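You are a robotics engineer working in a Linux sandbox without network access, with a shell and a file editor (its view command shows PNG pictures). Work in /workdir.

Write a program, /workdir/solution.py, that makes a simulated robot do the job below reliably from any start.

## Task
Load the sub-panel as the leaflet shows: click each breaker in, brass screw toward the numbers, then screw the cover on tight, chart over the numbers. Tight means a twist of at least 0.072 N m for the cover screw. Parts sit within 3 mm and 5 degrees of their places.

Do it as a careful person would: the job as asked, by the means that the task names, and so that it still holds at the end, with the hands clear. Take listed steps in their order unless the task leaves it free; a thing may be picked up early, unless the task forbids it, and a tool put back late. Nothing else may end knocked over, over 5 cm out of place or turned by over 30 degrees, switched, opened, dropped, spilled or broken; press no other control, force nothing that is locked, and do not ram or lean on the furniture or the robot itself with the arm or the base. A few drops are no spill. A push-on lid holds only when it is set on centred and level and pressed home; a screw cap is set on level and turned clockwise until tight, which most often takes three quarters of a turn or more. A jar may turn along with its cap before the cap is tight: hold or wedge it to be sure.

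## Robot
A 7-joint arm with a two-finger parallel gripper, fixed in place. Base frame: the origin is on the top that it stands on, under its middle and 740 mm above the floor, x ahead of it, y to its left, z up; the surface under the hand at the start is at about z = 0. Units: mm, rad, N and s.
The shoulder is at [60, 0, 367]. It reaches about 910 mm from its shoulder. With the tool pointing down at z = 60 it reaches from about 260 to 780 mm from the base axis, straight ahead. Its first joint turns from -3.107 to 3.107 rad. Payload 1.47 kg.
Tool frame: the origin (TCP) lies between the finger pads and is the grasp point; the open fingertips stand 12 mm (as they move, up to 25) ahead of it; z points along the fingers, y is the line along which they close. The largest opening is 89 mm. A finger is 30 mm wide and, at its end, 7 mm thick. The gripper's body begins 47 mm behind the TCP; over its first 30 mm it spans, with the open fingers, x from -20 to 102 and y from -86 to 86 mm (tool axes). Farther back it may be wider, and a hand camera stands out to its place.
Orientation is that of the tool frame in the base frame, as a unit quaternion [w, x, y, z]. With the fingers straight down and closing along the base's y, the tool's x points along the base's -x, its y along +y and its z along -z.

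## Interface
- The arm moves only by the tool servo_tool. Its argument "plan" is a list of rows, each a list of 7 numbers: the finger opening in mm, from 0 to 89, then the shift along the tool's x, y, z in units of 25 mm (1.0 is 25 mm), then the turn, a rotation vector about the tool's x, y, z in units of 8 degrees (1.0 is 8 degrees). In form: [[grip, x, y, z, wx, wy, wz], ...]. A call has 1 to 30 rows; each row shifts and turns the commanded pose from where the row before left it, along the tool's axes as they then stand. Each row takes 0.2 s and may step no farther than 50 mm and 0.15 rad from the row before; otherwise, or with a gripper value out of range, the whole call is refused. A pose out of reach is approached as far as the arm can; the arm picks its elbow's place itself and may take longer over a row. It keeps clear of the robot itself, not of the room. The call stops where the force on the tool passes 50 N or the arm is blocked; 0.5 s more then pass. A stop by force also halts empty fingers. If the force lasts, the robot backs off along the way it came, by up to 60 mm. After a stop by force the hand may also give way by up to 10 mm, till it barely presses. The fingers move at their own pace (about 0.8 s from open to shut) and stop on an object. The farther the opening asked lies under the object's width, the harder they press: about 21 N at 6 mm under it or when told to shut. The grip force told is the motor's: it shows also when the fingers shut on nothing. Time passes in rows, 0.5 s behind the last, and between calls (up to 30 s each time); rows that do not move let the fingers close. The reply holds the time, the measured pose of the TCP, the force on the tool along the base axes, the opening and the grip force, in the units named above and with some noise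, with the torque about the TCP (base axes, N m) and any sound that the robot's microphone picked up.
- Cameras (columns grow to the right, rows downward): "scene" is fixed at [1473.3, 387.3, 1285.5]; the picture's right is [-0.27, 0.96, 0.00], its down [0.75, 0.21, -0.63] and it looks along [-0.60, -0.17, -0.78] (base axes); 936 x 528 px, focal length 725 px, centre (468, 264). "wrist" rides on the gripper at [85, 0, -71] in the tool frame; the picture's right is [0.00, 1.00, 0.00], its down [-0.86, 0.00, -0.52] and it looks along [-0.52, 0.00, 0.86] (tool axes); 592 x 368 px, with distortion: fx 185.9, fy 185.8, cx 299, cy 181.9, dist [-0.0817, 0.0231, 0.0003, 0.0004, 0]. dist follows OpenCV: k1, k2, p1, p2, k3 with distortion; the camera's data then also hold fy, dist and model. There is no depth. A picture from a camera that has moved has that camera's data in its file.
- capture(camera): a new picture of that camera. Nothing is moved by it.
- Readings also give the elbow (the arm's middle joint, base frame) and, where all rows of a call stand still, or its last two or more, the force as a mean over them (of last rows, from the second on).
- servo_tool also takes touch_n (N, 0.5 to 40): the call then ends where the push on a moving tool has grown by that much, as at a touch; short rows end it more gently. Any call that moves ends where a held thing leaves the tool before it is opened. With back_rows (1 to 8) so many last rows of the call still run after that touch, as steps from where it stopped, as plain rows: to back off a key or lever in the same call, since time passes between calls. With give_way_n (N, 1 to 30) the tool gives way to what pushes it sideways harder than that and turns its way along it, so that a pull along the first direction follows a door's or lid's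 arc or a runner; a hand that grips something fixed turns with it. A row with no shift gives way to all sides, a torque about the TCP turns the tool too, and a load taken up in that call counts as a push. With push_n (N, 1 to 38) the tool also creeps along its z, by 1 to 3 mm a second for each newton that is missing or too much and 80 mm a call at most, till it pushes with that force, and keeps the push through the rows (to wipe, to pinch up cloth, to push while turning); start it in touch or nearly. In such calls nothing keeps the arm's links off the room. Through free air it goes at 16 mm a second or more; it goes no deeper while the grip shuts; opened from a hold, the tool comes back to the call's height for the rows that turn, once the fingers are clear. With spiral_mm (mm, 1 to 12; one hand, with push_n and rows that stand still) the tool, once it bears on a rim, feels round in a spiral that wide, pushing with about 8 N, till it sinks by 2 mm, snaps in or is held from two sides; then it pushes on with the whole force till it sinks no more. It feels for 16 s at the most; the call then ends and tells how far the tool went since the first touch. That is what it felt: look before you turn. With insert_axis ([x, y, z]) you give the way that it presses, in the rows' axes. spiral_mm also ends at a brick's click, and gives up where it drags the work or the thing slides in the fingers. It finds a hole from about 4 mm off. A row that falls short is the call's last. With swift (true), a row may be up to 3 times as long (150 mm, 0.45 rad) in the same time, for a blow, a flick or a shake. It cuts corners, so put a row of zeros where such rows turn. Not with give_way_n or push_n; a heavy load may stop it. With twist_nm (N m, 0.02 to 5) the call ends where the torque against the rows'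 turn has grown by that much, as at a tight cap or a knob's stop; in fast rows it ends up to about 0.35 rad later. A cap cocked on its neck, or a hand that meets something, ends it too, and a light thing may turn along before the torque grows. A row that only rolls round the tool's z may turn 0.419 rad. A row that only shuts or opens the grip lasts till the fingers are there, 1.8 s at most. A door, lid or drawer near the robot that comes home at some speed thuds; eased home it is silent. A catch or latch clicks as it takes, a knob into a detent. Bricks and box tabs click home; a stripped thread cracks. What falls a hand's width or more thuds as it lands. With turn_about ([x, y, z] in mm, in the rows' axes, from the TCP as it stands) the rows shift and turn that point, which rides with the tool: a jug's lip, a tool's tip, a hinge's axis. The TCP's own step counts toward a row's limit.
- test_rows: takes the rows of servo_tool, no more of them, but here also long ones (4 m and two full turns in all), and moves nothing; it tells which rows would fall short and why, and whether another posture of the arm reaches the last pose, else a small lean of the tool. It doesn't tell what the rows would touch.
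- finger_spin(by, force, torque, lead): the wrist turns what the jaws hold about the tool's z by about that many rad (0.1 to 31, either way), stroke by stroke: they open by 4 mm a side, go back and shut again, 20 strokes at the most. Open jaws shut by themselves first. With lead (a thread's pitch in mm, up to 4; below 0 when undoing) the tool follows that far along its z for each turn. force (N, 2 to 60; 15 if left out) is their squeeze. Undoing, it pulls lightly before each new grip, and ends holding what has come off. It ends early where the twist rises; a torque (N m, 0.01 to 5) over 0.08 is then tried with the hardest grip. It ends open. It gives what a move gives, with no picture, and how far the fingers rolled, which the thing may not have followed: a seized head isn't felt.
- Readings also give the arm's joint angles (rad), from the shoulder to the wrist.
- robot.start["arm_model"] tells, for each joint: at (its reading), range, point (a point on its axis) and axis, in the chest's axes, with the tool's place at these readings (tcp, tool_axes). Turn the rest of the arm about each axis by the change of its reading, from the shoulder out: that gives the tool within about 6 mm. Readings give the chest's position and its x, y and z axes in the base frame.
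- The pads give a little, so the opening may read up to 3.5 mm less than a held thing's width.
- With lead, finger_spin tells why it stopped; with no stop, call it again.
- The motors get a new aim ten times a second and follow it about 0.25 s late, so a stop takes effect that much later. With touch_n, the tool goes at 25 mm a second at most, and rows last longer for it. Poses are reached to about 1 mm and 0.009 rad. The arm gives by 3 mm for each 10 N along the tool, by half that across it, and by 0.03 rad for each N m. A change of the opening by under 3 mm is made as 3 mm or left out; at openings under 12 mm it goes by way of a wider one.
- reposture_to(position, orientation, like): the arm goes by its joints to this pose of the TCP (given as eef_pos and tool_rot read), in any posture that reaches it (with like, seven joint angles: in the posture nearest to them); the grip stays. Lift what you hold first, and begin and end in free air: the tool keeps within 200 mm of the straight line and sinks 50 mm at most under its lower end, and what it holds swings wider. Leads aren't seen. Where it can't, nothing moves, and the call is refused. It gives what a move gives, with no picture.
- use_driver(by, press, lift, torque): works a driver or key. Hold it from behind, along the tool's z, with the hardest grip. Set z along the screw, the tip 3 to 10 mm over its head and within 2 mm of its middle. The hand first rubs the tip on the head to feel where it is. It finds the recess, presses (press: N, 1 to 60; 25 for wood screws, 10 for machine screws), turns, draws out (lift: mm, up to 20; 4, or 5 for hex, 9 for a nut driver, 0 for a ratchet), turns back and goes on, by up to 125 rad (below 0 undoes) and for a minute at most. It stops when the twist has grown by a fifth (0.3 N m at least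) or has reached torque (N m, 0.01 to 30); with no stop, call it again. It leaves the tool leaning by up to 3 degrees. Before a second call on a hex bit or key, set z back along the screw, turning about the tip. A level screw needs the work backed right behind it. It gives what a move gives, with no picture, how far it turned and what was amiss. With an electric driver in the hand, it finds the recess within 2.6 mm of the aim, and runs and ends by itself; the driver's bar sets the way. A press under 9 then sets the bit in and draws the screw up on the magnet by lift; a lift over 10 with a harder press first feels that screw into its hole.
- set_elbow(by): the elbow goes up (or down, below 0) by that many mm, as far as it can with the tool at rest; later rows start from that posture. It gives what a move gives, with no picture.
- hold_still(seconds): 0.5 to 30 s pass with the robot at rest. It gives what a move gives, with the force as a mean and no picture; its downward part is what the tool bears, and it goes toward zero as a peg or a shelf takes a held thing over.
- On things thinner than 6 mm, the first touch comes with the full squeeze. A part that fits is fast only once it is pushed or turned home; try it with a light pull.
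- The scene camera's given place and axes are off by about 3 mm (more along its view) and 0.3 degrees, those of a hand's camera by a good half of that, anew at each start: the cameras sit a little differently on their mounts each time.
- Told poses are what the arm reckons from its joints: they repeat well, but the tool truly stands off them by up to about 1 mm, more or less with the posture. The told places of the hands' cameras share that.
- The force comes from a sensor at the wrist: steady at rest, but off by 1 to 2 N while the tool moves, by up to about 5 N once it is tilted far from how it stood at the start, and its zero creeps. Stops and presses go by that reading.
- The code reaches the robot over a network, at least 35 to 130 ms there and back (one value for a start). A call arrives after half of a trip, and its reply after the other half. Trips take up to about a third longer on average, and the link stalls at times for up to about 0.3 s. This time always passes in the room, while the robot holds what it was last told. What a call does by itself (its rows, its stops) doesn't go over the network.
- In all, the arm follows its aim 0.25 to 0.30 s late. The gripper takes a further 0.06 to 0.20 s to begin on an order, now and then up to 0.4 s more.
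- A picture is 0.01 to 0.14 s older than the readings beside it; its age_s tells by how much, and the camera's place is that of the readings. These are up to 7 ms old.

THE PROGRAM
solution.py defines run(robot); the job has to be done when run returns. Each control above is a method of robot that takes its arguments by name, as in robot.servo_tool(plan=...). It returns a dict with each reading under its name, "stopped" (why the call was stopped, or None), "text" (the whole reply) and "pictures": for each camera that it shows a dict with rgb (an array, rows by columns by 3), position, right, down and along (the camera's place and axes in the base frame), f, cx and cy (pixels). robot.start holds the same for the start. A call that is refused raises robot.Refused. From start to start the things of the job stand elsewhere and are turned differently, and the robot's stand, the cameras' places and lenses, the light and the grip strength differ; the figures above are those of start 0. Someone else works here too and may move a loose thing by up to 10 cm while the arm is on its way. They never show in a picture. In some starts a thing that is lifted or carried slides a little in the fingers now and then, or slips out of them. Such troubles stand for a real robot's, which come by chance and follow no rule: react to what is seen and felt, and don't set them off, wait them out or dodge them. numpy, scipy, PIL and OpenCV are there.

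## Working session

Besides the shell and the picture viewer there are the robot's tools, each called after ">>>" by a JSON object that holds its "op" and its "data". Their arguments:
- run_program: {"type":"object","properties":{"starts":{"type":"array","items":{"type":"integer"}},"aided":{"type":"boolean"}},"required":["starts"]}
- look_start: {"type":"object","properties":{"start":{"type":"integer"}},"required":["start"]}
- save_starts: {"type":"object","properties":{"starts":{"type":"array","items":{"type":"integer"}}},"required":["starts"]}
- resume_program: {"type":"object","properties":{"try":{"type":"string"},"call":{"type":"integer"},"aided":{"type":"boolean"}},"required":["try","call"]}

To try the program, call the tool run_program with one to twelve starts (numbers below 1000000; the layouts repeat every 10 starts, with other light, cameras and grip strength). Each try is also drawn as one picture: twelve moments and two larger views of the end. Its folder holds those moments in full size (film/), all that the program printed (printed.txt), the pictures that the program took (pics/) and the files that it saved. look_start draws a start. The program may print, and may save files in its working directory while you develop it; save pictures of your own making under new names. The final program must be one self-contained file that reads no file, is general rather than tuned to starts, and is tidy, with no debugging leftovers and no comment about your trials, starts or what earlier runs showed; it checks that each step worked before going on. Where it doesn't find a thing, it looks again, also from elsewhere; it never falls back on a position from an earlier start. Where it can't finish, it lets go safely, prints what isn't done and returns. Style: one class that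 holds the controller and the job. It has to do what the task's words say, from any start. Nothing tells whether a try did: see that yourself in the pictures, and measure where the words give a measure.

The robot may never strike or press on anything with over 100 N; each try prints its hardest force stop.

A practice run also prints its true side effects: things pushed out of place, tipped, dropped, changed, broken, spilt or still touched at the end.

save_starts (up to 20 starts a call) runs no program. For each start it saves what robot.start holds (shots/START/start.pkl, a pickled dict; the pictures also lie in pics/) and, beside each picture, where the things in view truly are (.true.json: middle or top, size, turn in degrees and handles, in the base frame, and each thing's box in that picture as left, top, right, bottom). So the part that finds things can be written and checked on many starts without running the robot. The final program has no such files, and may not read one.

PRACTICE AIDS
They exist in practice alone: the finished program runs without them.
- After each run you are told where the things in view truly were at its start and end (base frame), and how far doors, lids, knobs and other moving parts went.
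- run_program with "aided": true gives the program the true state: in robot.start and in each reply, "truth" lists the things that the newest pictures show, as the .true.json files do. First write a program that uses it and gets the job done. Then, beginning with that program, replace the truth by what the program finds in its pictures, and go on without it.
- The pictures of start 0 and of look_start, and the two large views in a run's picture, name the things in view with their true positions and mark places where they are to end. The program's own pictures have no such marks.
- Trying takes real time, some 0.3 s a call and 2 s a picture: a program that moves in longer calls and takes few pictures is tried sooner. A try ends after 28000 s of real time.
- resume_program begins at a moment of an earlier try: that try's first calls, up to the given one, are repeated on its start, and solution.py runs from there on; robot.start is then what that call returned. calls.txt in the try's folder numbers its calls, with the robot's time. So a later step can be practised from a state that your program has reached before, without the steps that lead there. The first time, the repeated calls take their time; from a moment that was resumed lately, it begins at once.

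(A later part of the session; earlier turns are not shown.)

```bash
cd /workdir; cat src/a2_image.py src/a3_class.py src/b_motion.py
```

```text
def ramp(values, low, high):
    return np.clip((values - low) / (high - low), 0, 1)


def sample(image, pixels):
    """The image's values at (column, row) places; nought outside it."""
    grid = np.float32(pixels).reshape(-1, pixels.shape[-2], 2)
    values = cv2.remap(image, grid, None, cv2.INTER_LINEAR)
    return values.reshape(pixels.shape[:-1] + image.shape[2:])


def hues(rgb):
    """For each colour that matters, how much each pixel of a balanced picture has it (0 to 1)."""
    logs = np.log(cv2.GaussianBlur(rgb, (0, 0), 0.7) + 0.035)
    first, second = logs[..., 0] - logs[..., 1], logs[..., 1] - logs[..., 2]
    warmth, level = first + second, logs.mean(axis=2)
    red, yellow = ramp(first - second, 0.25, 0.5), ramp(second - first, 0.25, 0.5)
    blue = ramp(-warmth, 0.3, 0.6)
    orange = ramp(first - 0.35 * second, 0.17, 0.25) * (1 - red)
    plain = 1 - ramp(np.abs(warmth), 0.2, 0.38)
    wood = ramp(warmth, 0.25, 0.42) * (1 - red) * (1 - yellow) * (1 - orange)
    around = cv2.GaussianBlur(np.dstack([warmth * wood, level * wood, wood]), (0, 0), 9) + 1e-6
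    duller, darker = (around[..., i] / around[..., 2] - now for i, now in enumerate((warmth, level)))
    return {"red": red, "yellow": yellow, "blue": blue, "orange": orange, "plain": plain, "wood": wood,
            "black": plain * ramp(-level, 0.6, 1.0), "grey": plain * ramp(level, -1.2, -0.8),
            "white": plain * ramp(level, -0.55, -0.1),
            "speck": ramp(np.hypot(2.4 * np.maximum(duller, 0), 1.3 * darker), 0.1, 0.7)}


def corners(boxes):
    return np.array([point for box in np.reshape(boxes, (-1, 3, 2)) for point in product(*box)])


def hidden(eye, points, pose, boxes):
    """Which of the points lie behind the boxes, as seen from the eye."""
    start = carry(inverse(pose), eye)
    rays = carry(inverse(pose), points) - start + 1e-9
    walls = np.reshape(boxes, (-1, 1, 3, 2)) + [0.3, -0.3]
    shares = (walls - start[:, None]) / rays[..., None]
    enter, leave = shares.min(axis=3).max(axis=2), shares.max(axis=3).min(axis=2)
    return ((enter < leave) & (leave < 1) & (leave > 0)).any(axis=0)


def outline(parts, eye, spacing):
    """Points on the outlines of painted boxes, with the ways along and inward, and the tint."""
    rows = [np.zeros((0, 12))]
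    for paint, box in parts:
        box = np.reshape(box, (3, 2)).astype(float)
        facing = np.column_stack([eye < box[:, 0], eye > box[:, 1]])
        for axis, i, j in product(range(3), range(2), range(2)):
            second, third = (axis + 1) % 3, (axis + 2) % 3
            low, high = box[axis] + [2, -2]
            if high > low and facing[second, i] != facing[third, j]:
                points = np.zeros((int((high - low) / spacing) + 2, 3))
                points[:, axis] = np.linspace(low, high, len(points))
                points[:, second], points[:, third] = box[second, i], box[third, j]
                rest = np.tile([*np.eye(3)[axis], *TINTS[paint]], (len(points), 1))
                rows.append(np.hstack([points, unit(box.mean(axis=1) - points), rest]))
    return np.hsplit(np.vstack(rows), 4)


def nudge(frame, change):
    """The motion that shifts along and turns about the axes of a frame."""
    return frame @ shift(change[:3]) @ turn(change[3:]) @ inverse(frame)


# A breaker's frame in that of its pattern, for each way that it can rest; the leaflet's likewise.
RESTS = {"lying": shift(-32, 0, 12.2) @ turn(Y * np.pi / 2), "upright": np.eye(4),
         "on end": shift(-32, 0, 37.5) @ turn(Y * np.pi / 2) @ turn(Z * np.pi / 2)}
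SCREW_REST, DRIVER_REST = shift(0, 0, 4.4) @ turn(Y * 9.5 * DEG), shift(0, 0, 15) @ turn(Y * 4 * DEG)
BOARD = shift(0, -96, 0) @ turn(X * np.pi / 3)
BREAKER_CORNERS = corners(BREAKER)
NEAR_EDGES = np.array([[(a, b) for a in range(8) for b in range(a) if a ^ b in (1, 2, 4) and far not in (a, b)]
                       for far in range(8)])


def grip_pose(point, toward, closing):
    """A tool pose at a point, with the fingers toward one way and closing along another."""
    pose = shift(point)
    pose[:3, :3] = np.transpose([np.cross(closing, toward), closing, toward])
    return pose


def breaker_grips():
    """Ways to hold a breaker, in its frame; the first two are those that seat it.

    By the head's ends, the fingers keep off the table, the shoulders and a seated neighbour.
    """
    grips = []
    for angle, side, way in product(np.array([0, 20, 30, 40, 50, 60, 75, 90, 105, 120]) * DEG, (1, -1), (1, -1)):
        toward = -np.array([side * np.sin(angle), 0, np.cos(angle)])
        past = 25 * max(-np.cos(angle) / max(np.sin(angle), 0.1), 0)
        tips = np.array([side * (15 * abs(np.cos(angle)) - 11), 0, 48 + 15 * np.sin(angle) + past])
        grips.append(SimpleNamespace(pose=grip_pose(tips - 23.8 * toward, toward, way * Y),
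                                     opening=56, width=42, cost=angle / 3))
    for angle, side, way in product(np.array([35, 55, 90, 110, 130, 145]) * DEG, (1, -1), (1, -1)):
        toward = -np.array([side * np.sin(angle), 0, np.cos(angle)])
        tips = np.array([side * (15 * abs(np.cos(angle)) - 8), 0, 23 - 6 * np.cos(angle)])
        grips.append(SimpleNamespace(pose=grip_pose(tips - 17.2 * toward, toward, way * Y),
                                     opening=86, width=75, cost=0.8))
    for angle, way in product(np.array([-145, -120, -90, -55, -35, 0, 35, 55, 90, 120, 145, 180]) * DEG, (1, -1)):
        toward = -np.array([0, np.sin(angle), np.cos(angle)])
        grips.append(SimpleNamespace(pose=grip_pose([0, 15 * np.sin(angle), 42 if abs(angle) < 1.6 else 10], toward, way * X),
                                     opening=42, width=25, cost=0.5))
    for angle, end, side, way in product(np.array([0, 30]) * DEG, *[(1, -1)] * 3):
        toward = -np.array([side * np.cos(angle), end * np.sin(angle), 0])
        tips = np.array([side * (15 * np.sin(angle) - 8.5), end * (23.5 + 15 * np.cos(angle)), 23.25])
        grips.append(SimpleNamespace(pose=grip_pose(tips - 23.5 * toward, toward, way * Z),
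                                     opening=60, width=46.5, cost=1.5 + angle))
    return grips


def strip_grips():
    """Ways to lift the cover, in its frame: by the two edges of a strip beside the window."""
    grips = []
    for side, x, lean, way in product((1, -1), (0, -25, 25), np.arange(-30, 31, 10) * DEG, (1, -1)):
        toward = np.array([np.sin(lean), 0, -np.cos(lean)])
        tips = np.array([x, 65 * side, 15 * abs(np.sin(lean)) - 11.5])
        grips.append(SimpleNamespace(pose=grip_pose(tips - 12.2 * toward, toward, way * Y), opening=89,
                                     width=86, cost=abs(x) / 50 + 2 * abs(lean)))
    return grips


def knob_grips():
    """Ways to hold a knob of the cover, which serve to slide it but not to lift it."""
    grips = []
    for end, heading, lean in product((1, -1), np.arange(18) * 20 * DEG, np.arange(6) * 12 * DEG):
        tips = flat([end * KNOB, 0, 4], heading) @ downward(np.sin(lean) * np.array([12, 0, 15]), 0, lean)
        grips.append(SimpleNamespace(pose=tips @ shift(-25.2 * Z), opening=42, width=22, cost=2 * lean))
    return grips


def screw_grips():
    """Ways to pinch a lying screw, in its frame; the first leaves the shank free to go in a hole."""
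    rows = [(np.array([-10, 0, 0.0]), -Z, Y, 9, 0)]
    for (middle, closing, width), lean, way in product(((0, Y, 9), (7, X, 18.5)), np.arange(-3, 4) * 18 * DEG, (1, -1)):
        along = np.cross(closing, Z)
        toward, edge = along * np.sin(lean) - Z * np.cos(lean), along * np.cos(lean) + Z * np.sin(lean)
        corner = middle * X - along * 4 * np.sign(lean) * np.cos(2 * lean)
        rows.append((corner + 15 * np.sign(lean) * edge, toward, way * closing, width, width / 9 + abs(lean)))
    return [SimpleNamespace(pose=inverse(SCREW_REST) @ grip_pose(tips + 2.5 * Z - 25.2 * toward, toward, closing),
                            opening=width + 13, width=width, cost=cost)
            for tips, toward, closing, width, cost in rows]


def driver_grips():
    """Ways to take the lying driver from behind, in its frame."""
    grips = []
    for lean, x in product(np.array([60, 52, 44]) * DEG, (29, 22)):
        toward = X * np.sin(lean) - Z * np.cos(lean)
        pose = grip_pose(np.array([x, 0, 1.5 + 15 * np.sin(lean)]) - 24.7 * toward, toward, -Y)
        grips.append(SimpleNamespace(pose=inverse(DRIVER_REST) @ pose, opening=48, width=33.5,
                                     cost=8 * (60 * DEG - lean) + (29 - x) / 14))
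    return grips


def shift_grips():
    """Ways to pinch the driver's handle or shaft from above, leaning away from what stands by."""
    grips = []
    for (x, width), roll, way in product(((8, 33.5), (82, 6.4)), np.arange(-2, 3) * 10 * DEG, (1, -1)):
        frame = shift(carry(DRIVER_REST, x * X)) @ turn(X * roll)
        depth = min((frame[2, 3] - 1.5 - (width / 2 + 12) * abs(np.sin(roll))) / np.cos(roll), 10)
        pose = frame @ grip_pose((25 - depth) * Z, -Z, way * Y)
        grips.append(SimpleNamespace(pose=inverse(DRIVER_REST) @ pose, opening=width + 11, width=width,
                                     cost=x / 60 + 3 * abs(roll)))
    return grips


GRIPS, STRIP_GRIPS, KNOB_GRIPS = breaker_grips(), strip_grips(), knob_grips()
SCREW_GRIPS, DRIVER_GRIPS, SHIFT_GRIPS = screw_grips(), driver_grips(), shift_grips()

# Offsets at which a hole or a recess is felt for, the nearest first.
PROBES = sorted((np.array([i + j / 2, j * 0.866, 0]) for i, j in product(range(-3, 4), repeat=2)),
                key=np.linalg.norm)[:37]


class Setback(Exception):
    """A step did not work."""


class Unreachable(Setback):
    """The arm has no way to a pose."""


class SubPanelJob:
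    """The controller and the job."""

    def __init__(self, robot):
        self.robot = robot
        start = robot.start
        model = start["arm_model"]
        chest = shift(start["chest position"])
        chest[:3, :3] = np.transpose(start["chest axes"])
        tool = shift(model["tcp"])
        tool[:3, :3] = Rotation.from_matrix(np.transpose(model["tool_axes"])).as_matrix()
        self.home = SimpleNamespace(
            joints=np.array(model["at"]), points=carry(chest, model["point"]),
            axes=unit(np.array(model["axis"]) @ chest[:3, :3].T), tool=chest @ tool)
        self.limits = np.array(model["range"]) + [0.1, -0.1]
        self.limits[1, 0] = -0.4
        self.note(start)
        self.aim = self.pose.copy()
        self.grip = float(start["opening"])
        self.held = None
        self.load = np.zeros((0, 4))
        self.mount = np.eye(4)
        self.whites = []
        self.panel = self.cover = self.leaflet = self.driver = self.table = None
        self.breakers = []
        self.filled = 0
        self.specks = []
        self.driver_places = []
        self.tries = 0
        self.shunned = []
        self.random = np.random.default_rng(0)
    # ------------------------------------------------------------------ kinematics and clearance

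    def forward(self, joints):
        """Tool poses, joint points and joint axes for many postures."""
        count = len(joints)
        rotation, offset = np.tile(np.eye(3), (count, 1, 1)), np.zeros((count, 3))
        points, axes = np.zeros((count, 7, 3)), np.zeros((count, 7, 3))
        change = (joints - self.home.joints)[:, :, None, None]
        for i, (point, axis) in enumerate(zip(self.home.points, self.home.axes)):
            points[:, i], axes[:, i] = rotation @ point + offset, rotation @ axis
            cross = np.cross(np.eye(3), axis)
            rotation = rotation @ (np.eye(3) + np.sin(change[:, i]) * cross
                                   + (1 - np.cos(change[:, i])) * (cross @ cross))
            offset = points[:, i] - rotation @ point
        moved = np.tile(np.eye(4), (count, 1, 1))
        moved[:, :3, :3], moved[:, :3, 3] = rotation, offset
        return moved @ self.home.tool, points, axes

    def solve(self, poses, seeds, wrap=False, loose=False):
        """Postures near the seeds that reach the poses with the elbow high, and which ones do.

        With loose, the tool may lean a little where the wrist would else have to whirl.
        """
        weights = np.repeat([1 / 300, 0.15 if loose else 1], 3)
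        joints = np.array(seeds, float)
        miss = np.ones(len(joints))
        todo = np.arange(len(joints))
        for _ in range(45):
            tool, points, axes = self.forward(joints[todo])
            slant = poses[todo, :3, :3] @ np.swapaxes(tool[:, :3, :3], 1, 2)
            error = weights * np.hstack([poses[todo, :3, 3] - tool[:, :3, 3],
                                         Rotation.from_matrix(slant).as_rotvec()])
            miss[todo] = np.linalg.norm(error, axis=1)
            effect = weights * np.concatenate([np.cross(axes, tool[:, None, :3, 3] - points), axes], 2)
            pull = (effect @ error[..., None])[..., 0] - 1e-3 * loose * (joints - seeds)[todo]
            pull[:, 2] -= 2e-4 * joints[todo, 2]
            pinned = ((joints[todo] <= self.limits[:, 0]) & (pull < 0)
                      | (joints[todo] >= self.limits[:, 1]) & (pull > 0))
            damping = (2e-4 + 1e-3 * loose + 0.02 * miss[todo, None] ** 2 + 1e3 * pinned) + 2e-4 * np.eye(7)[2]
            normal = effect @ np.swapaxes(effect, 1, 2) + damping[..., None] * np.eye(7)
            step = np.linalg.solve(normal, pull[..., None])[..., 0]
            size = np.abs(step).max(axis=1)
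            moved = joints[todo] + step * np.minimum(1, 0.5 / (size + 1e-9))[:, None]
            if wrap:
                moved[:, 6] = (moved[:, 6] + np.pi) % (2 * np.pi) - np.pi
            joints[todo] = np.clip(moved, *self.limits.T)
            todo = todo[size > 2e-3]
            if not len(todo):
                break
        return joints, miss < (0.03 if loose else 3e-3)

    def strain(self, joints):
        """How awkward postures are: elbow aside, wrist flipped or straight, a joint near its stop."""
        room = np.minimum(joints - self.limits[:, 0], self.limits[:, 1] - joints)
        straight = np.exp(-(joints[:, 5] / 0.3) ** 2) * (0.4 + np.abs(joints[:, 4]))
        return (1.5 * np.abs(joints[:, 2]) + 0.5 * np.clip(np.abs(joints[:, 4]) - 1.6, 0, None)
                + straight + 3 * np.clip(0.25 - room, 0, None).sum(axis=1))

    def postures(self, poses, near=None):
        """The best posture for each pose and its cost, which is infinite where there is none."""
        poses = np.reshape(poses, (-1, 4, 4))
        weight = 0.15 if near is None and not self.held else 0.4
        near = self.joints if near is None else near
        wrists = [(0, 1.0), (1.5, 1.1), (-1.5, 1.1), (0, -0.6), (2.8, 0.6), (-2.8, 0.6)]
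        goals = np.repeat(poses, len(wrists), axis=0)
        seeds = np.tile([(0, 0.5, 0, 1.9, roll, bend, 0) for roll, bend in wrists], (len(poses), 1))
        seeds[:, 0] = bearing(carry(goals, -247 * Z) - BASE)
        left = np.swapaxes(self.forward(seeds)[0], 1, 2)[:, :3, :3] @ goals[:, :3, :3]
        seeds[:, 6] = np.arctan2(left[:, 1, 0] - left[:, 0, 1], left[:, 0, 0] + left[:, 1, 1])
        joints, reached = self.solve(goals, seeds, wrap=True)
        cost = self.strain(joints) + weight * np.abs(joints - near).sum(axis=1)
        cost[~reached | (self.arm_room(joints) < 5)] = np.inf
        best = np.arange(len(poses)) * len(wrists) + cost.reshape(len(poses), -1).argmin(axis=1)
        return joints[best], cost[best]

    def obstacles(self, without=()):
        """Everything known to stand in the room, as (pose, boxes)."""
        things = [self.panel, self.leaflet, self.cover, self.driver, *self.breakers]
        return [(np.eye(4), [box]) for box in STAND] + [
            (thing.pose, thing.boxes) for thing in things
            if thing and not any(thing is other for other in (self.held, *without))]

    def distance(self, points, without=()):
        """How far the points are from the nearest obstacle, the table aside."""
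        least = np.full(points.shape[:-1], np.inf)
        for pose, boxes in self.obstacles(without):
            local = (points - pose[:3, 3]) @ pose[:3, :3]
            for box in np.reshape(boxes, (-1, 3, 2)):
                outside = np.maximum(np.maximum(box[:, 0] - local, local - box[:, 1]), 0)
                least = np.minimum(least, np.einsum("...i,...i", outside, outside))
        return np.sqrt(least)

    def hand_room(self, poses, opening, without=(), load=None):
        """The least gap round the hand and its load. Only blades and load may near the table."""
        hand = hand_balls(opening)
        balls = hand if load is None else np.vstack([hand, load])
        centres = carry(np.reshape(poses, (-1, 4, 4)), balls[:, :3])
        gaps = self.distance(centres, without) - balls[:, 3]
        above = centres[:, 18:len(hand), 2] - hand[18:, 3]
        return np.minimum(gaps.min(axis=1), above.min(axis=1))

    def arm_room(self, joints):
        """The least gap round the wrist and the forearm."""
        _, points, axes = self.forward(joints)
        centres = points[:, 4, None] - np.array([0, 70, 140, 210, 280])[:, None] * axes[:, 4, None]
        gaps = np.minimum(self.distance(centres), centres[..., 2]) - [58, 50, 46, 46, 50]
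        return gaps.min(axis=1)

    # ------------------------------------------------------------------------------------ motion

    def note(self, reply):
        self.reply = reply
        self.pose = shift(reply["eef_pos"])
        self.pose[:3, :3] = Rotation.from_quat(np.roll(reply["tool_rot"], -1)).as_matrix()
        self.joints = np.array(reply["joint angles"], float)
        self.opening = float(reply["opening"])
        return reply

    def rows(self, start, goal, step, swing):
        """Even rows along the straight way from one pose to another."""
        way = goal[:3, 3] - start[:3, 3]
        spin = Rotation.from_matrix(start[:3, :3].T @ goal[:3, :3]).as_rotvec()
        count = int(np.ceil(max(np.linalg.norm(way) / step, np.linalg.norm(spin) / swing, 1)))
        return [[self.grip, *(way @ (start @ turn(spin * i / count))[:3, :3] / count / 25).tolist(),
                 *(spin / count / (8 * DEG)).tolist()] for i in range(count)]

    def move(self, *goals, step=40.0, swing=0.13, touch=None):
        """Goes straight through the goals. With touch, tells whether a touch ended the move."""
        start, plan = self.aim, []
        for before, goal in zip((start, *goals), goals):
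            plan += self.rows(before, goal, step, swing)
        options = {"touch_n": touch} if touch else {}
        for first in range(0, len(plan), 30):
            reply = self.note(self.robot.servo_tool(plan=plan[first:first + 30], **options))
            if reply["stopped"]:
                self.aim = self.pose.copy()
                if touch and "as much as was asked" in reply["stopped"]:
                    return True
                raise Setback(f"the arm was stopped: {reply['stopped']}")
        self.aim = goals[-1].copy()
        if np.linalg.norm(self.pose[:3, 3] - self.aim[:3, 3]) > 3:
            self.rest()
            if np.linalg.norm(self.pose[:3, 3] - self.aim[:3, 3]) > 8:
                self.aim = self.pose.copy()
                raise Setback("the arm fell short")
        return False

    def settle(self, goal, within=0.45, step=40.0):
        """Moves to the goal and takes out what the readings show to be left."""
        self.move(goal, step=step)
        for _ in range(4):
            if (np.linalg.norm(self.pose[:3, 3] - goal[:3, 3]) < within
                    and angle_between(self.pose, goal) < 0.007):
                break
            self.aim = self.pose.copy()
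            self.move(goal)

    def rest(self, seconds=0.5):
        """Stands still; gives the mean force on the tool."""
        return np.array(self.note(self.robot.hold_still(seconds=seconds))["mean force"])

        self.grip = float(opening)
        self.note(self.robot.servo_tool(plan=[[self.grip, 0, 0, 0, 0, 0, 0]]))

    def press(self, force, axis=Z, rows=4, **options):
        """Pushes along an axis of the tool with that force."""
        reply = self.note(self.robot.servo_tool(
            plan=[[self.grip, 0, 0, 0, 0, 0, 0]] * rows, push_n=float(force),
            insert_axis=unit(axis).tolist(), **options))
        self.aim = self.pose.copy()
        if not reply["stopped"]:
            self.aim = self.pose @ shift(unit(axis) * 0.3 * force)
        return reply

    def sweep(self, start, goal, count=2):
        """Postures along the straight way in joint space."""
        return np.linspace(start, goal, max(int(np.abs(goal - start).max() / 0.05) + 2, count))

    def low_route(self, goal, joints, without):
        """Postures along a way that keeps the load low and over the table; None if there is none."""
        middle = self.load[:, :3].mean(axis=0)
        start, end = carry(self.pose, middle), carry(goal, middle)
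        seeds = self.sweep(self.joints, joints, int(np.linalg.norm(end - start) / 12) + 2)
        shares, rises, ways = np.linspace(0, 1, len(seeds)), np.arange(0, 300, 10.0), []
        for bulge in (0, -50, 50, -110, 110):
            line = start + np.outer(shares, end - start) + np.outer(
                np.sin(np.pi * shares) * bulge, unit(np.cross(Z, end - start + 1e-6 * X)))
            tools = self.forward(seeds)[0]
            tools[:, :3, 3] += line - carry(tools, middle)
            raised = np.array([shift(Z * rise) @ tools for rise in rises])
            balls = np.vstack([hand_balls(self.opening), self.load])
            room = np.minimum(self.hand_room(raised, self.opening, without, self.load).reshape(len(rises), -1),
                              (carry(raised, balls[:, :3])[..., 2] - balls[:, 3]).min(axis=2))
            need = rises[np.logical_and.accumulate(room[::-1] > 13)[::-1].argmax(axis=0)]
            need[room[-1] <= 13] = rises[-1]
            steps = np.abs(np.arange(len(need)) - np.arange(len(need))[:, None])
            rise = (need - 9 * np.maximum(steps - 1, 0)).max(axis=1)
            tools[:, 2, 3] += rise
            way, reached = self.solve(tools, seeds, loose=True)
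            shafts = all(room[rises <= rise[end], end].min() >= min(room[0, end], 6) - 1.5 for end in (0, -1))
            if (reached.all() and shafts and np.abs(np.diff(way, axis=0)).max() < 0.3
                    and self.arm_room(way).min() > 5
                    and self.hand_room(self.forward(way)[0], self.opening, without, self.load).min() > 6):
                edge = np.maximum(150 - np.array([self.inland(point) for point in line]), 30)
                ways.append((np.mean((line[:, 2] + rise) * edge) * (1 + abs(bulge) / 400), rise[0], way, rise[-1]))
        return min(ways, key=lambda row: row[0])[1:] if ways else None

    def route(self, goal, joints, without):
        """Heights to rise by before and to sink by after a free swing to the goal, and its ends."""
        rises = np.array([0.0, 40, 80, 130, 190, 260, 340])
        ends = []
        for pose, seed in ((self.pose, self.joints), (goal, joints)):
            raised = np.array([shift(Z * rise) @ pose for rise in rises])
            found, reached = self.solve(raised, np.tile(seed, (len(rises), 1)))
            found[0], reached[0] = seed, True
            room = self.hand_room(raised, self.grip, without, self.load)
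            reached &= np.logical_and.accumulate(room >= min(room[0], 6) - 1)
            ends.append([end for end, good in zip(zip(rises, found, room), reached) if good])
        for (rise, first, near), (sink, last, far) in sorted(
                product(*ends), key=lambda pair: pair[0][0] + pair[1][0]):
            way = self.sweep(first, last)
            tools = self.forward(way)[0]
            lowest = carry(tools, np.vstack([hand_balls(self.grip), self.load])[:, :3])[..., 2].min()
            if (lowest > 20 and self.hand_room(tools, self.grip, without, self.load).min() > 18
                    and self.arm_room(way).min() > 5):
                return rise, way, sink
        raise Unreachable("no free way there")

    def travel(self, goal, joints=None, without=()):
        """Takes the hand to a pose in free air, over whatever stands in between."""
        if joints is None:
            (joints,), (cost,) = self.postures(goal)
            if not np.isfinite(cost):
                raise Unreachable("a pose is out of reach")
        for _ in range(3):
            low = self.held and self.low_route(goal, joints, without)
            rise, way, sink = low or self.route(goal, joints, without)
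            if rise:
                self.move(shift(Z * rise) @ self.aim, step=15 if self.held else 40)
            if np.abs(self.joints - way[0]).max() < 0.25 or low:
                break
        if self.held: self.log("carry", bool(low), rise, len(way), sink, np.abs(way[:, 5]).min(), self.forward(way)[0][:, 2, 3].max())
        tools = self.forward(way)[0]
        tools[-1] = shift(Z * sink) @ goal
        if low and np.abs(way[:, 5]).min() > 0.3:
            self.move(*tools[(len(tools) - 1) % 2::2])
        else:
            self.hop(way, tools)
        if sink:
            self.move(goal, step=15 if self.held else 40)

    def keeps_to(self, joints, tools):
        """Whether a swing by the joints to that posture takes the hand through these poses."""
        swung = carry(self.forward(self.sweep(self.joints, joints, len(tools)))[0], [0 * Z, EYE]).reshape(-1, 6)
        places = carry(tools, [0 * Z, EYE]).reshape(-1, 6)
        shares = np.linspace(0, len(places) - 1, len(swung))
        places = np.transpose([np.interp(shares, np.arange(len(places)), column) for column in places.T])
        return (np.abs(places - swung).max() < 8
                and np.abs(places - np.linspace(places[0], places[-1], len(places)))[:, :3].max() < 45)

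    def swing_to(self, pose, joints):
        """Goes to a pose by the joints; tells whether the robot agreed to."""
        try:
            reply = self.note(self.robot.reposture_to(
                position=pose[:3, 3].tolist(), like=joints.tolist(),
                orientation=np.roll(Rotation.from_matrix(pose[:3, :3]).as_quat(), 1).tolist()))
        except self.robot.Refused:
            return False
        self.aim = self.pose.copy() if reply["stopped"] else pose
        if reply["stopped"]:
            raise Setback(f"the arm was stopped: {reply['stopped']}")
        return True

    def hop(self, way, tools):
        """Follows the postures by the joints, in as few swings as keep to the tool's way."""
        at = 0
        while at < len(way) - 1:
            end = next((end for end in range(len(way) - 1, at, -1)
                        if self.keeps_to(way[end], tools[at:end + 1])), None)
            if not (end and self.swing_to(tools[end], way[end])):
                self.log("no hop", at, end, len(way), self.joints - way[at])
                end = end or min(at + 4, len(way) - 1)
                self.move(*tools[at + 1:end + 1])
            at = end

    def jitter(self, count):
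        """Costs by chance, so that a step that failed is not tried the same way again."""
        return self.random.random(count) * min(self.tries, 3) * 0.7

    def travel_best(self, poses, costs):
        """Travels to the one of the poses that costs least, its posture counted in."""
        order = np.argsort(costs)[:min(np.isfinite(costs).sum(), 90)]
        if len(order):
            joints, strain = self.postures(poses[order])
            for k in np.argsort(costs[order] + strain)[:min(np.isfinite(strain).sum(), 6)]:
                try:
                    self.travel(poses[order[k]], joints[k])
                    return order[k]
                except Unreachable:
                    pass
        raise Unreachable("no pose for this is within reach")
```

```bash
cd /workdir; cat src/c_sight.py src/d_find.py
```

```text
    # ------------------------------------------------------------------------------------- sight

    def snap(self):
        """Takes a picture with the hand's camera."""
        self.rest()
        return self.develop(self.robot.capture(camera="wrist")["pictures"]["wrist"])

    def develop(self, picture):
        """A view: the picture balanced on the white gripper, its camera, and where the hand is not."""
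        rgb = np.float32(picture["rgb"])
        white = np.median(rgb[-18:, 240:360].reshape(-1, 3), axis=0)
        if white.max() < 240 or not self.whites:
            self.whites.append(white / white.mean())
        rgb /= np.float32(np.median(self.whites, axis=0))
        camera = shift(picture["position"])
        camera[:3, :3] = Rotation.from_matrix(
            np.transpose([picture["right"], picture["down"], picture["along"]])).as_matrix()
        view = SimpleNamespace(
            camera=camera, tool=self.pose.copy(), free=np.ones(rgb.shape[:2], np.float32),
            focal=np.array([picture["f"], picture.get("fy", picture["f"])]),
            centre=np.array([picture["cx"], picture["cy"]]), lens=picture.get("dist", [0] * 5))
        view.free[:2] = view.free[305:] = view.free[:, :2] = view.free[:, -2:] = 0
        finger = finger_balls(self.opening)
        for side, balls in product((1, -1), (finger[:12], finger[12:16], finger[14:])):
            reach = np.array(list(product((-1, 1), repeat=3))) * (balls[:, None, 3:] + 1.5)
            self.blot(view, carry(view.tool, (balls[:, None, :3] + reach).reshape(-1, 3) * [1, side, 1]))
        view.rgb = rgb / np.float32(white.mean())
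        view.hues = hues(view.rgb)
        return view

    def blot(self, view, points, mask=None):
        """Clears the mask of a view within the hull of the points."""
        pixels = self.project(view, points)
        hull = cv2.convexHull(np.int32(pixels[np.abs(pixels).max(axis=1) < 9000]))
        if hull is not None:
            cv2.fillConvexPoly(view.free if mask is None else mask, hull, 0)

    def project(self, view, points, mount=None):
        """Where points show in a view; those behind the camera land far outside."""
        camera = view.camera @ (self.mount if mount is None else mount)
        local = (points - camera[:3, 3]) @ camera[:3, :3]
        plane = local[..., :2] / np.maximum(local[..., 2:], 1e-3)
        square = np.minimum((plane ** 2).sum(axis=-1, keepdims=True), 9)
        k1, k2, p1, p2, k3 = view.lens
        bent = (plane * (1 + square * (k1 + square * (k2 + square * k3))
                         + 2 * (plane @ [p2, p1])[..., None]) + square * [p2, p1])
        return np.clip(bent * view.focal + view.centre, -1e4, 1e4)

    def eye(self, view):
        return (view.camera @ self.mount)[:3, 3]

    def edges(self, view, pose, parts, screens, reach):
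        """Outline points of the parts, where their edges truly show, the normals and the weights."""
        eye = self.eye(view)
        spacing = max(np.linalg.norm(eye - pose[:3, 3]) / 60, 2.5)
        local, inward, along, tints = outline(parts, carry(inverse(pose), eye), spacing)
        points = carry(pose, local)
        pixels = self.project(view, points)
        seen = sample(view.free, pixels) > 0.99
        for screen in screens:
            seen[seen] = ~hidden(eye, points[seen], *screen)
        if seen.sum() < 3:
            return np.zeros((0, 3)), np.zeros((0, 2)), np.zeros((0, 2)), np.zeros(0)
        local, pixels, tints = local[seen], pixels[seen], tints[seen]
        tangents = unit(self.project(view, carry(pose, local + along[seen])) - pixels)
        normals = tangents[:, ::-1] * [1, -1]
        inside = self.project(view, carry(pose, local + inward[seen])) - pixels
        normals *= np.where((normals * inside).sum(axis=1, keepdims=True) > 0, -1, 1)
        steps = np.arange(-reach - 2, reach + 2.1, 0.5)
        lines = pixels[:, None] + steps[:, None] * normals[:, None]
        colours = sum(sample(view.rgb, lines + side * tangents[:, None]) for side in (-1, 0, 1)) / 3
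        fall = -gaussian_filter1d(np.einsum("ijk,ik->ij", colours, tints), 1.4, order=1)
        liking = fall * sample(view.free, lines) * np.exp(-(steps / (1.3 * reach)) ** 2)
        peaks = (fall[:, 1:-1] >= fall[:, :-2]) & (fall[:, 1:-1] >= fall[:, 2:])
        best = (liking[:, 1:-1] * peaks).argmax(axis=1) + 1
        before, at, after = (fall[np.arange(len(best)), best + k] for k in (-1, 0, 1))
        fine = np.clip((before - after) / np.minimum(before - 2 * at + after, -1e-9) / 2, -1, 1)
        found = pixels + (steps[best] + 0.5 * fine)[:, None] * normals
        return local, found, normals, ramp(at / colours.mean(axis=(1, 2)), 0.01, 0.05)

    def fit(self, views, thing, parts, play, frame=None, reach=8, calibrate=False):
        """Fits a thing's pose to its edges in the views; gives the share of its outline that agrees.

        play tells how far it may be off along and about the axes of the frame. With calibrate,
        the camera's place on the hand is fitted too.
        """
        frame = shift(thing.pose[:3, 3]) if frame is None else frame
        start, mount = thing.pose, self.mount
        spread = np.array([*play, *(MOUNT_PLAY if calibrate else [0] * 6)], float)
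        loose = np.eye(12)[spread > 0] * spread
        values = np.zeros(len(loose))
        others = self.obstacles(without=[thing])

        def misses(guess, marks):
            change = guess @ loose
            pose, seat = nudge(frame, change[:6]) @ start, mount @ nudge(np.eye(4), change[6:])
            return np.concatenate([((self.project(view, carry(pose, local), seat) - found) * normals).sum(1)
                                   for view, (local, found, normals, _) in zip(views, marks)]), pose, seat

        for width in (reach, reach, 0.6 * reach, 0.4 * reach, 2.5, 2, 2):
            screens = others + [(thing.pose, thing.boxes)]
            marks = [self.edges(view, thing.pose, parts, screens, max(width, 2)) for view in views]
            clarity = np.concatenate([mark[3] for mark in marks])
            miss = misses(values, marks)[0]
            if clarity.sum() < 8:
                return 0.0
            slopes = np.column_stack([(misses(values + 1e-3 * step, marks)[0] - miss) / 1e-3
                                      for step in np.eye(len(values))])
            for scale in (width / 2, width / 3, width / 4):
                weights = clarity / (1 + (miss / scale) ** 2) ** 2
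                step = -np.linalg.solve(slopes.T * weights @ slopes + np.eye(len(values)),
                                        slopes.T * weights @ miss + values)
                values, miss = values + step, miss + slopes @ step
            _, thing.pose, self.mount = misses(values, marks)
        return float(np.mean(clarity * (np.abs(miss) < 1)))

    def layer(self, views, masks, names, points):
        """Hues at the points as the views show them together, and how well each point is seen."""
        sums, total = np.zeros((*points.shape[:2], len(names)), np.float32), 1e-6
        for view, mask in zip(views, masks):
            pixels, rays = self.project(view, points), self.eye(view) - points
            squares = (rays ** 2).sum(axis=2)
            weight = sample(mask, pixels) * np.float32(rays[..., 2] ** 2 * 1e5 / squares ** 2)
            for i, name in enumerate(names):
                sums[..., i] += weight * sample(view.hues[name], pixels)
            total = total + weight
        return sums / total[..., None], ramp(total, 0, 0.05)

    def match(self, views, pattern, centre, radius, cell, count=1, apart=40, masks=None):
        """The best places for a pattern within a square, each as (score from 0 to 1, pose).

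        A pattern is a list of (hue, weight, height, rectangles); a weight below 0 forbids the hue.
        """
        span = max(np.hypot(*np.abs(np.reshape(shapes, (-1, 2, 2))).max(axis=(0, 2)))
                   for *_, shapes in pattern)
        size, edge = int((radius + span) / cell) + 1, int(span / cell) + 1
        line = np.arange(-size, size + 1) * cell
        ground = np.dstack([*np.meshgrid(line + centre[0], line + centre[1]), np.zeros((len(line),) * 2)])
        masks = [view.free for view in views] if masks is None else masks
        maps = {}
        for height in {row[2] for row in pattern}:
            names = list({row[0] for row in pattern if row[2] == height})
            shown, known = self.layer(views, masks, names, ground + Z * height)
            maps.update({(name, height): (shown[..., i] - 0.5) * known for i, name in enumerate(names)})
        across = np.arange(-edge, edge + 1) * cell
        headings = np.linspace(0, 2 * np.pi, int(3.5 * span / cell), endpoint=False)
        best, choice = np.full((2 * (size - edge) + 1,) * 2, -1.0), 0
        total = sum(abs(row[1]) for row in pattern)
        for heading in headings:
            x = np.cos(heading) * across + np.sin(heading) * across[:, None]
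            y = np.cos(heading) * across[:, None] - np.sin(heading) * across
            kernels = dict.fromkeys(maps, 0)
            for name, weight, height, shapes in pattern:
                area = sum(ramp(np.minimum(np.minimum(x - x0, x1 - x), np.minimum(y - y0, y1 - y)),
                                -cell / 2, cell / 2) for x0, x1, y0, y1 in shapes)
                kernels[name, height] = kernels[name, height] + area * (weight / total / area.sum())
            score = 0.5 + sum(cv2.matchTemplate(np.float32(maps[key]), np.float32(kernel), cv2.TM_CCORR)
                              for key, kernel in kernels.items())
            choice, best = np.where(score > best, heading, choice), np.maximum(best, score)
        ground, found = ground[edge:-edge, edge:-edge], []
        for _ in range(count):
            peak = np.unravel_index(best.argmax(), best.shape)
            found.append((float(best[peak]), flat(ground[peak], choice[peak])))
            best[np.linalg.norm(ground - ground[peak], axis=2) < apart] = 0
        return found

    # ------------------------------------------------------------------------- finding the things

    def open_masks(self, views, without=()):
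        """For each view, where it shows neither the hand nor one of the known things."""
        masks = [view.free.copy() for view in views]
        for view, mask in zip(views, masks):
            for pose, boxes in self.obstacles(without):
                ends = carry(pose, corners(boxes))
                self.blot(view, np.linspace(ends[:, None], ends, 5).reshape(-1, 3), mask)
        return masks

    def shown(self, views, hue, points, without=()):
        """The mean of a hue where the views show the points; with no hue, the share that they show."""
        values = []
        for view in views:
            pixels = self.project(view, points)
            seen = sample(view.free, pixels) > 0.99
            for screen in self.obstacles(without):
                seen &= ~hidden(self.eye(view), points, *screen)
            values += (sample(view.hues[hue], pixels)[seen] if hue else seen).tolist()
        return sum(values) / max(len(values), 1)

    def fit_breaker(self, views, breaker, play=ON_TABLE, frame=None, reach=6):
        """Fits a breaker and tells which end has the brass screw; gives how well it agrees."""
        parts = [("black", BREAKER[0]), (breaker.colour, BREAKER[1])]
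        agreement = self.fit(views, breaker, parts, play, frame, reach)
        ends = [breaker.pose, breaker.pose @ turn(Z * np.pi)]
        signs = []
        for end in ends:
            toggle = carry(end, list(product((-2, 2), (5, 7, 9), (72.5,))))
            brass = carry(end, list(product((-2, 0, 2), (-31, -29, -27), (47.5,))))
            signs.append(self.shown(views, "black", toggle, [breaker]) - self.shown(views, "black", brass, [breaker]))
        breaker.pose, breaker.sure = ends[int(np.argmax(signs))], abs(signs[0] - signs[1])
        head = carry(breaker.pose, list(product((-11, 0, 11), (-18, -9, 0, 9, 18), (50, 55, 60))))
        return agreement * ramp(self.shown(views, breaker.colour, head, [breaker]), 0.2, 0.5)

    def find_breakers(self, views):
        """Finds the loose breakers; tells whether all that are still needed are there."""
        self.breakers, guesses, wanted = [], [], ORDER[self.filled:]
        masks = self.open_masks(views)
        for colour, rest in product(sorted(set(wanted)), RESTS):
            pattern = [(colour if hue == "head" else hue, *row) for hue, *row in BREAKER_PATTERNS[rest]]
            for score, pose in self.match(views, pattern, (400, 0), 480, 3, 8, 16, masks):
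                guess = SimpleNamespace(pose=pose @ RESTS[rest], boxes=BREAKER, colour=colour, rest=rest)
                if score > 0.64:
                    guesses.append((score + self.fit_breaker(views, guess, reach=4), guess))
        for merit, guess in sorted(guesses, key=lambda pair: -pair[0]):
            core = carry(guess.pose, list(product((0,), (-15, 0, 15), (10, 30, 55))))
            known = [other.colour for other in self.breakers].count(guess.colour)
            if merit > 1.3 and self.distance(core).min() > 3 and known < wanted.count(guess.colour):
                self.breakers.append(guess)
        return len(self.breakers) == len(wanted)

    def likeness(self, views, gains, pose):
        """The sum of the gains over the body, the head and the edges of a breaker in that pose."""
        points, total = carry(pose, BREAKER_CORNERS), 0.0
        for view, gain in zip(views, gains):
            eye, canvas = self.eye(view), np.zeros(view.free.shape, np.uint8)
            pixels = np.int32(8 * self.project(view, points)).reshape(3, 8, 2)
            farthest = np.linalg.norm(points - eye, axis=1).reshape(3, 8).argmax(axis=1)
            for part in (0, 1, 2)[::1 if (eye - pose[:3, 3]) @ pose[:3, 2] > 46 else -1]:
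                cv2.fillConvexPoly(canvas, cv2.convexHull(pixels[part]), 1 + part % 2, shift=3)
                cv2.polylines(canvas, pixels[part, NEAR_EDGES[farthest[part]]], False, 3, shift=3)
            x, y, width, height = cv2.boundingRect(canvas)
            total += np.choose(canvas[y:y + height, x:x + width], gain[:, y:y + height, x:x + width]).sum()
        return total

    def fit_stray(self, views, colour, head):
        """A list of the breaker in any pose, if one is found by trial round the place of its head."""
        gains = []
        for view, mask in zip(views, self.open_masks(views)):
            level = cv2.GaussianBlur(np.log(view.rgb.mean(axis=2) + 0.035), (0, 0), 1.0)
            steep = ramp(np.hypot(*np.gradient(level)), 0.015, 0.06)
            gains.append(view.free * np.array([0 * steep, view.hues["black"] * (1 + 0.8 * mask) - 1 - 0.3 * steep,
                                               3 * view.hues[colour] - 1.2, 3 * steep - 1.5]))
        core = list(product((-8, 8), (-33, 0, 33), (5, 23, 41))) + list(product((-8, 8), (-17, 17), (58,)))

        def tried(poses):
            points = carry(np.array(poses), core)
            sunk = ((self.distance(points) < 0.5) | (points[..., 2] < 0)).sum(axis=1)
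            return [(self.likeness(views, gains, pose) - 25 * len(views) * count, pose)
                    for pose, count in zip(poses, sunk)]

        def best(rivals, count):
            return sorted(rivals, key=lambda rival: -rival[0])[:count]

        spins = Rotation.random(900, random_state=self.random).as_rotvec()
        family = best(tried([shift(head) @ turn(spin) @ shift(-54 * Z) for spin in spins]), 36)
        for size in np.geomspace(1, 0.08, 40):
            changes = self.random.normal(0, size, (10, 6)) * [4, 4, 12, 0.3, 0.3, 0.3]
            changes *= self.random.random(changes.shape) < 0.5
            family = best([best([rival] + tried([nudge(shift(carry(rival[1], 54 * Z)), change) @ rival[1]
                                                 for change in changes]), 1)[0]
                           for rival in family], max(len(family) - 1, 3))
        self.log("stray", colour, [rival[0] for rival in family])
        stray = SimpleNamespace(pose=family[0][1], boxes=BREAKER, colour=colour, rest="askew")
        return [stray] if family[0][0] > 200 * len(views) else []

    def stray_head(self, views, colour, centre, radius):
        """How plainly the views show a head that belongs to no known breaker, and where."""
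        masks = self.open_masks(views, [self.panel])
        for (view, mask), slot in product(zip(views, masks), range(self.filled)):
            if ORDER[slot] == colour:
                self.blot(view, carry(self.panel.pose @ shift(SLOTS[slot], 0, FLOOR), corners(np.add(BREAKER[1], [-4, 4] * 3))), mask)
        found = [(*self.match(views, [(colour, 1, height, [(-9, 9, -9, 9)])], centre, radius, 3, masks=masks)[0], height)
                 for height in range(15, 100, 14)]
        score, pose, height = max(found, key=lambda row: row[0])
        return score, carry(pose, height * Z)

    def find_strays(self, views):
        """Finds breakers that have fallen askew, against others or into the panel."""
        for colour in sorted(set(ORDER[self.filled:])):
            known = [other.colour for other in self.breakers].count(colour)
            for _ in range(ORDER[self.filled:].count(colour) - known):
                score, head = self.stray_head(views, colour, (400, 0), 480)
                self.log("stray head", colour, score, head)
                if score < 0.25:
                    break
                unknown = SimpleNamespace(pose=shift(head * [1, 1, 0]), boxes=[(-45, 45, -45, 45, 0, 90)], colour=None)
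                self.breakers.append(unknown)
                try:
                    close = [self.look(head, 220, bearing(head - BASE) + side * DEG, [unknown], -10 * DEG)
                             for side in (-135, -45, 45, 135)]
                finally:
                    self.breakers.pop()
                self.breakers += self.fit_stray(close, colour, self.stray_head(close, colour, head, 40)[1])
        return len(self.breakers) == len(ORDER) - self.filled

    def fit_panel(self, views, play=ON_TABLE, **options):
        parts = PANEL_PARTS + [("copper", stab) for stab in STABS[self.filled:]]
        if self.filled == len(ORDER):
            parts += list(zip(ORDER, self.panel.boxes[len(PANEL) + 1::3]))
        return self.fit(views, self.panel, parts, play, **options)

    def find_panel(self, views):
        slots = [("orange", 0.15, 17, [stab[:4]]) for stab in STABS[self.filled:]] + [
            (colour, 0.25, 80, [(x - 10, x + 10, -19, 19)]) for colour, x in zip(ORDER, SLOTS[:self.filled])]
        score, pose = self.match(views, PANEL_PATTERN + slots, (500, 0), 550, 5)[0]
        self.log("find panel", score)
        if score > 0.75:
            self.panel = SimpleNamespace(pose=pose, boxes=self.panel.boxes if self.panel else PANEL)
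        return score > 0.75 and self.fit_panel(views, reach=4) > 0.4

    def find_leaflet(self, views):
        score, pose = self.match(views, LEAFLET_PATTERN, (450, 0), 550, 8)[0]
        self.leaflet = SimpleNamespace(pose=pose @ BOARD, boxes=LEAFLET)
        return self.fit(views, self.leaflet, [("white", (-210, 210, 0, 306, 0, 0))], ON_TABLE) > 0.35

    def fit_cover(self, views, play=(20, 20, 5, 0.1, 0.1, 0.2), **options):
        window = [("wood", WINDOW)] if self.cover.pose[2, 3] < 40 else []
        return self.fit(views, self.cover, COVER_PARTS + window, play, **options)

    def find_cover(self, views):
        score, pose = self.match(views, COVER_PATTERN, (600, 50), 600, 5)[0]
        if score > 0.8:
            self.cover = SimpleNamespace(pose=shift(Z * 16) @ pose, boxes=COVER)
        return score > 0.8 and self.fit_cover(views) > 0.5

    def find_driver(self, views):
        score, pose = self.match(views, DRIVER_PATTERN, (500, 0), 500, 4)[0]
        if score > 0.75:
            self.driver = SimpleNamespace(pose=pose @ DRIVER_REST, boxes=DRIVER)
        return score > 0.75

    def look(self, target, distance, heading=None, without=(), lean=15 * DEG):
        """Takes a picture of a place from about that distance; at the usual lean, from right above."""
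        options = np.array(list(product(np.arange(12) * 30 * DEG, np.array([-20, 0, 20, 40, 60]) * DEG,
                                        (1, 1.25, 1.6))))
        poses = np.array([downward(target, side, slant) @ shift(-EYE - GAZE * distance * far)
                          for side, slant, far in options])
        costs = 2 * np.abs(options[:, 1] - lean) + 2 * options[:, 2] + self.jitter(len(poses))
        if heading is not None:
            costs += 3 * (1 - np.cos(options[:, 0] - heading))
        costs[self.hand_room(poses, self.grip, load=self.load) < 20] = np.inf
        costs[poses[:, 2, 3] < 50] = np.inf
        for screen in self.obstacles(without):
            costs += 3 * hidden(target + 5 * Z, carry(poses, EYE), *screen)
        self.travel_best(poses, costs)
        return self.snap()

    def overview(self, stations, height=340):
        """Pictures from stations round the robot, each (distance, bearing, lean)."""
        views = []
        for distance, side, lean in stations:
            poses = np.array([downward(BASE + carry(turn(Z * side * DEG), [distance, 0, height + rise]),
                                       side * DEG, lean * DEG) for rise in (0, 40, 80, 130)])
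            blocked = self.hand_room(poses, self.grip, load=self.load) < 25
            try:
                self.travel_best(poses, np.where(blocked, np.inf, [0, 1, 2, 3]))
            except Unreachable:
                continue
            views.append(self.snap())
        return views

    def search(self, what, *finders):
        """Looks over the table, and again from elsewhere, till all finders have found their things."""
        views = []
        for stations in (NEAR_STATIONS + FAR_STATIONS, MORE_STATIONS):
            views += self.overview(stations)
            if all([finder(views) for finder in finders]):
                return views
        raise Setback(f"did not find {what}")

    def survey(self):
        """Finds everything, and measures on the panel how the camera sits on the hand."""
        self.move(shift(Z * max(370 - self.pose[2, 3], 0)) @ self.aim)
        self.set_grip(89)
        views = self.search("the panel, its cover, the driver or the leaflet", self.find_panel,
                            self.find_leaflet, self.find_cover, self.find_driver)
        middle = carry(self.panel.pose, 30 * Z)
        outward = bearing(middle - BASE)
        close = [self.look(middle, distance, outward + side * DEG)
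                 for side, distance in ((45, 260), (130, 190), (-130, 220), (-45, 170))]
        self.mount = np.eye(4)
        if self.fit_panel(close, reach=6, calibrate=True) < 0.5:
            raise Setback("the panel does not show as expected")
        self.find_leaflet(views)
        self.find_cover(views)
        if not self.find_breakers(views):
            self.find_breakers(views + self.overview(MORE_STATIONS))
        feet = [carry(thing.pose, corners(thing.boxes[0]))
                for thing in (self.panel, self.leaflet, self.driver, *self.breakers)]
        self.table = cv2.convexHull(np.float32(np.vstack([*feet, [[100, -100, 0], [100, 100, 0]]])[:, :2]))

    def look_again(self):
        """After a setback, when things may lie elsewhere: finds them anew."""
        self.set_grip(89)
        views = self.overview(NEAR_STATIONS + FAR_STATIONS)
        for thing, fitter, finder in ((self.panel, self.fit_panel, self.find_panel),
                                      (self.cover, self.fit_cover, self.find_cover)):
            before = thing.pose
            agreement = fitter(views, reach=3)
            self.log("again", agreement, (inverse(before) @ thing.pose)[:3, 3])
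            if agreement < 0.6 or np.linalg.norm(thing.pose[:3, 3] - before[:3, 3]) < 2:
                thing.pose = before
            if agreement < 0.6:
                finder(views)
        self.find_driver(views)
        if not (self.find_breakers(views) or self.find_strays(views)):
            views += self.overview(MORE_STATIONS)
            if not self.find_breakers(views):
                self.find_strays(views)
        self.log("breakers", len(self.breakers), "of", len(ORDER) - self.filled)
```

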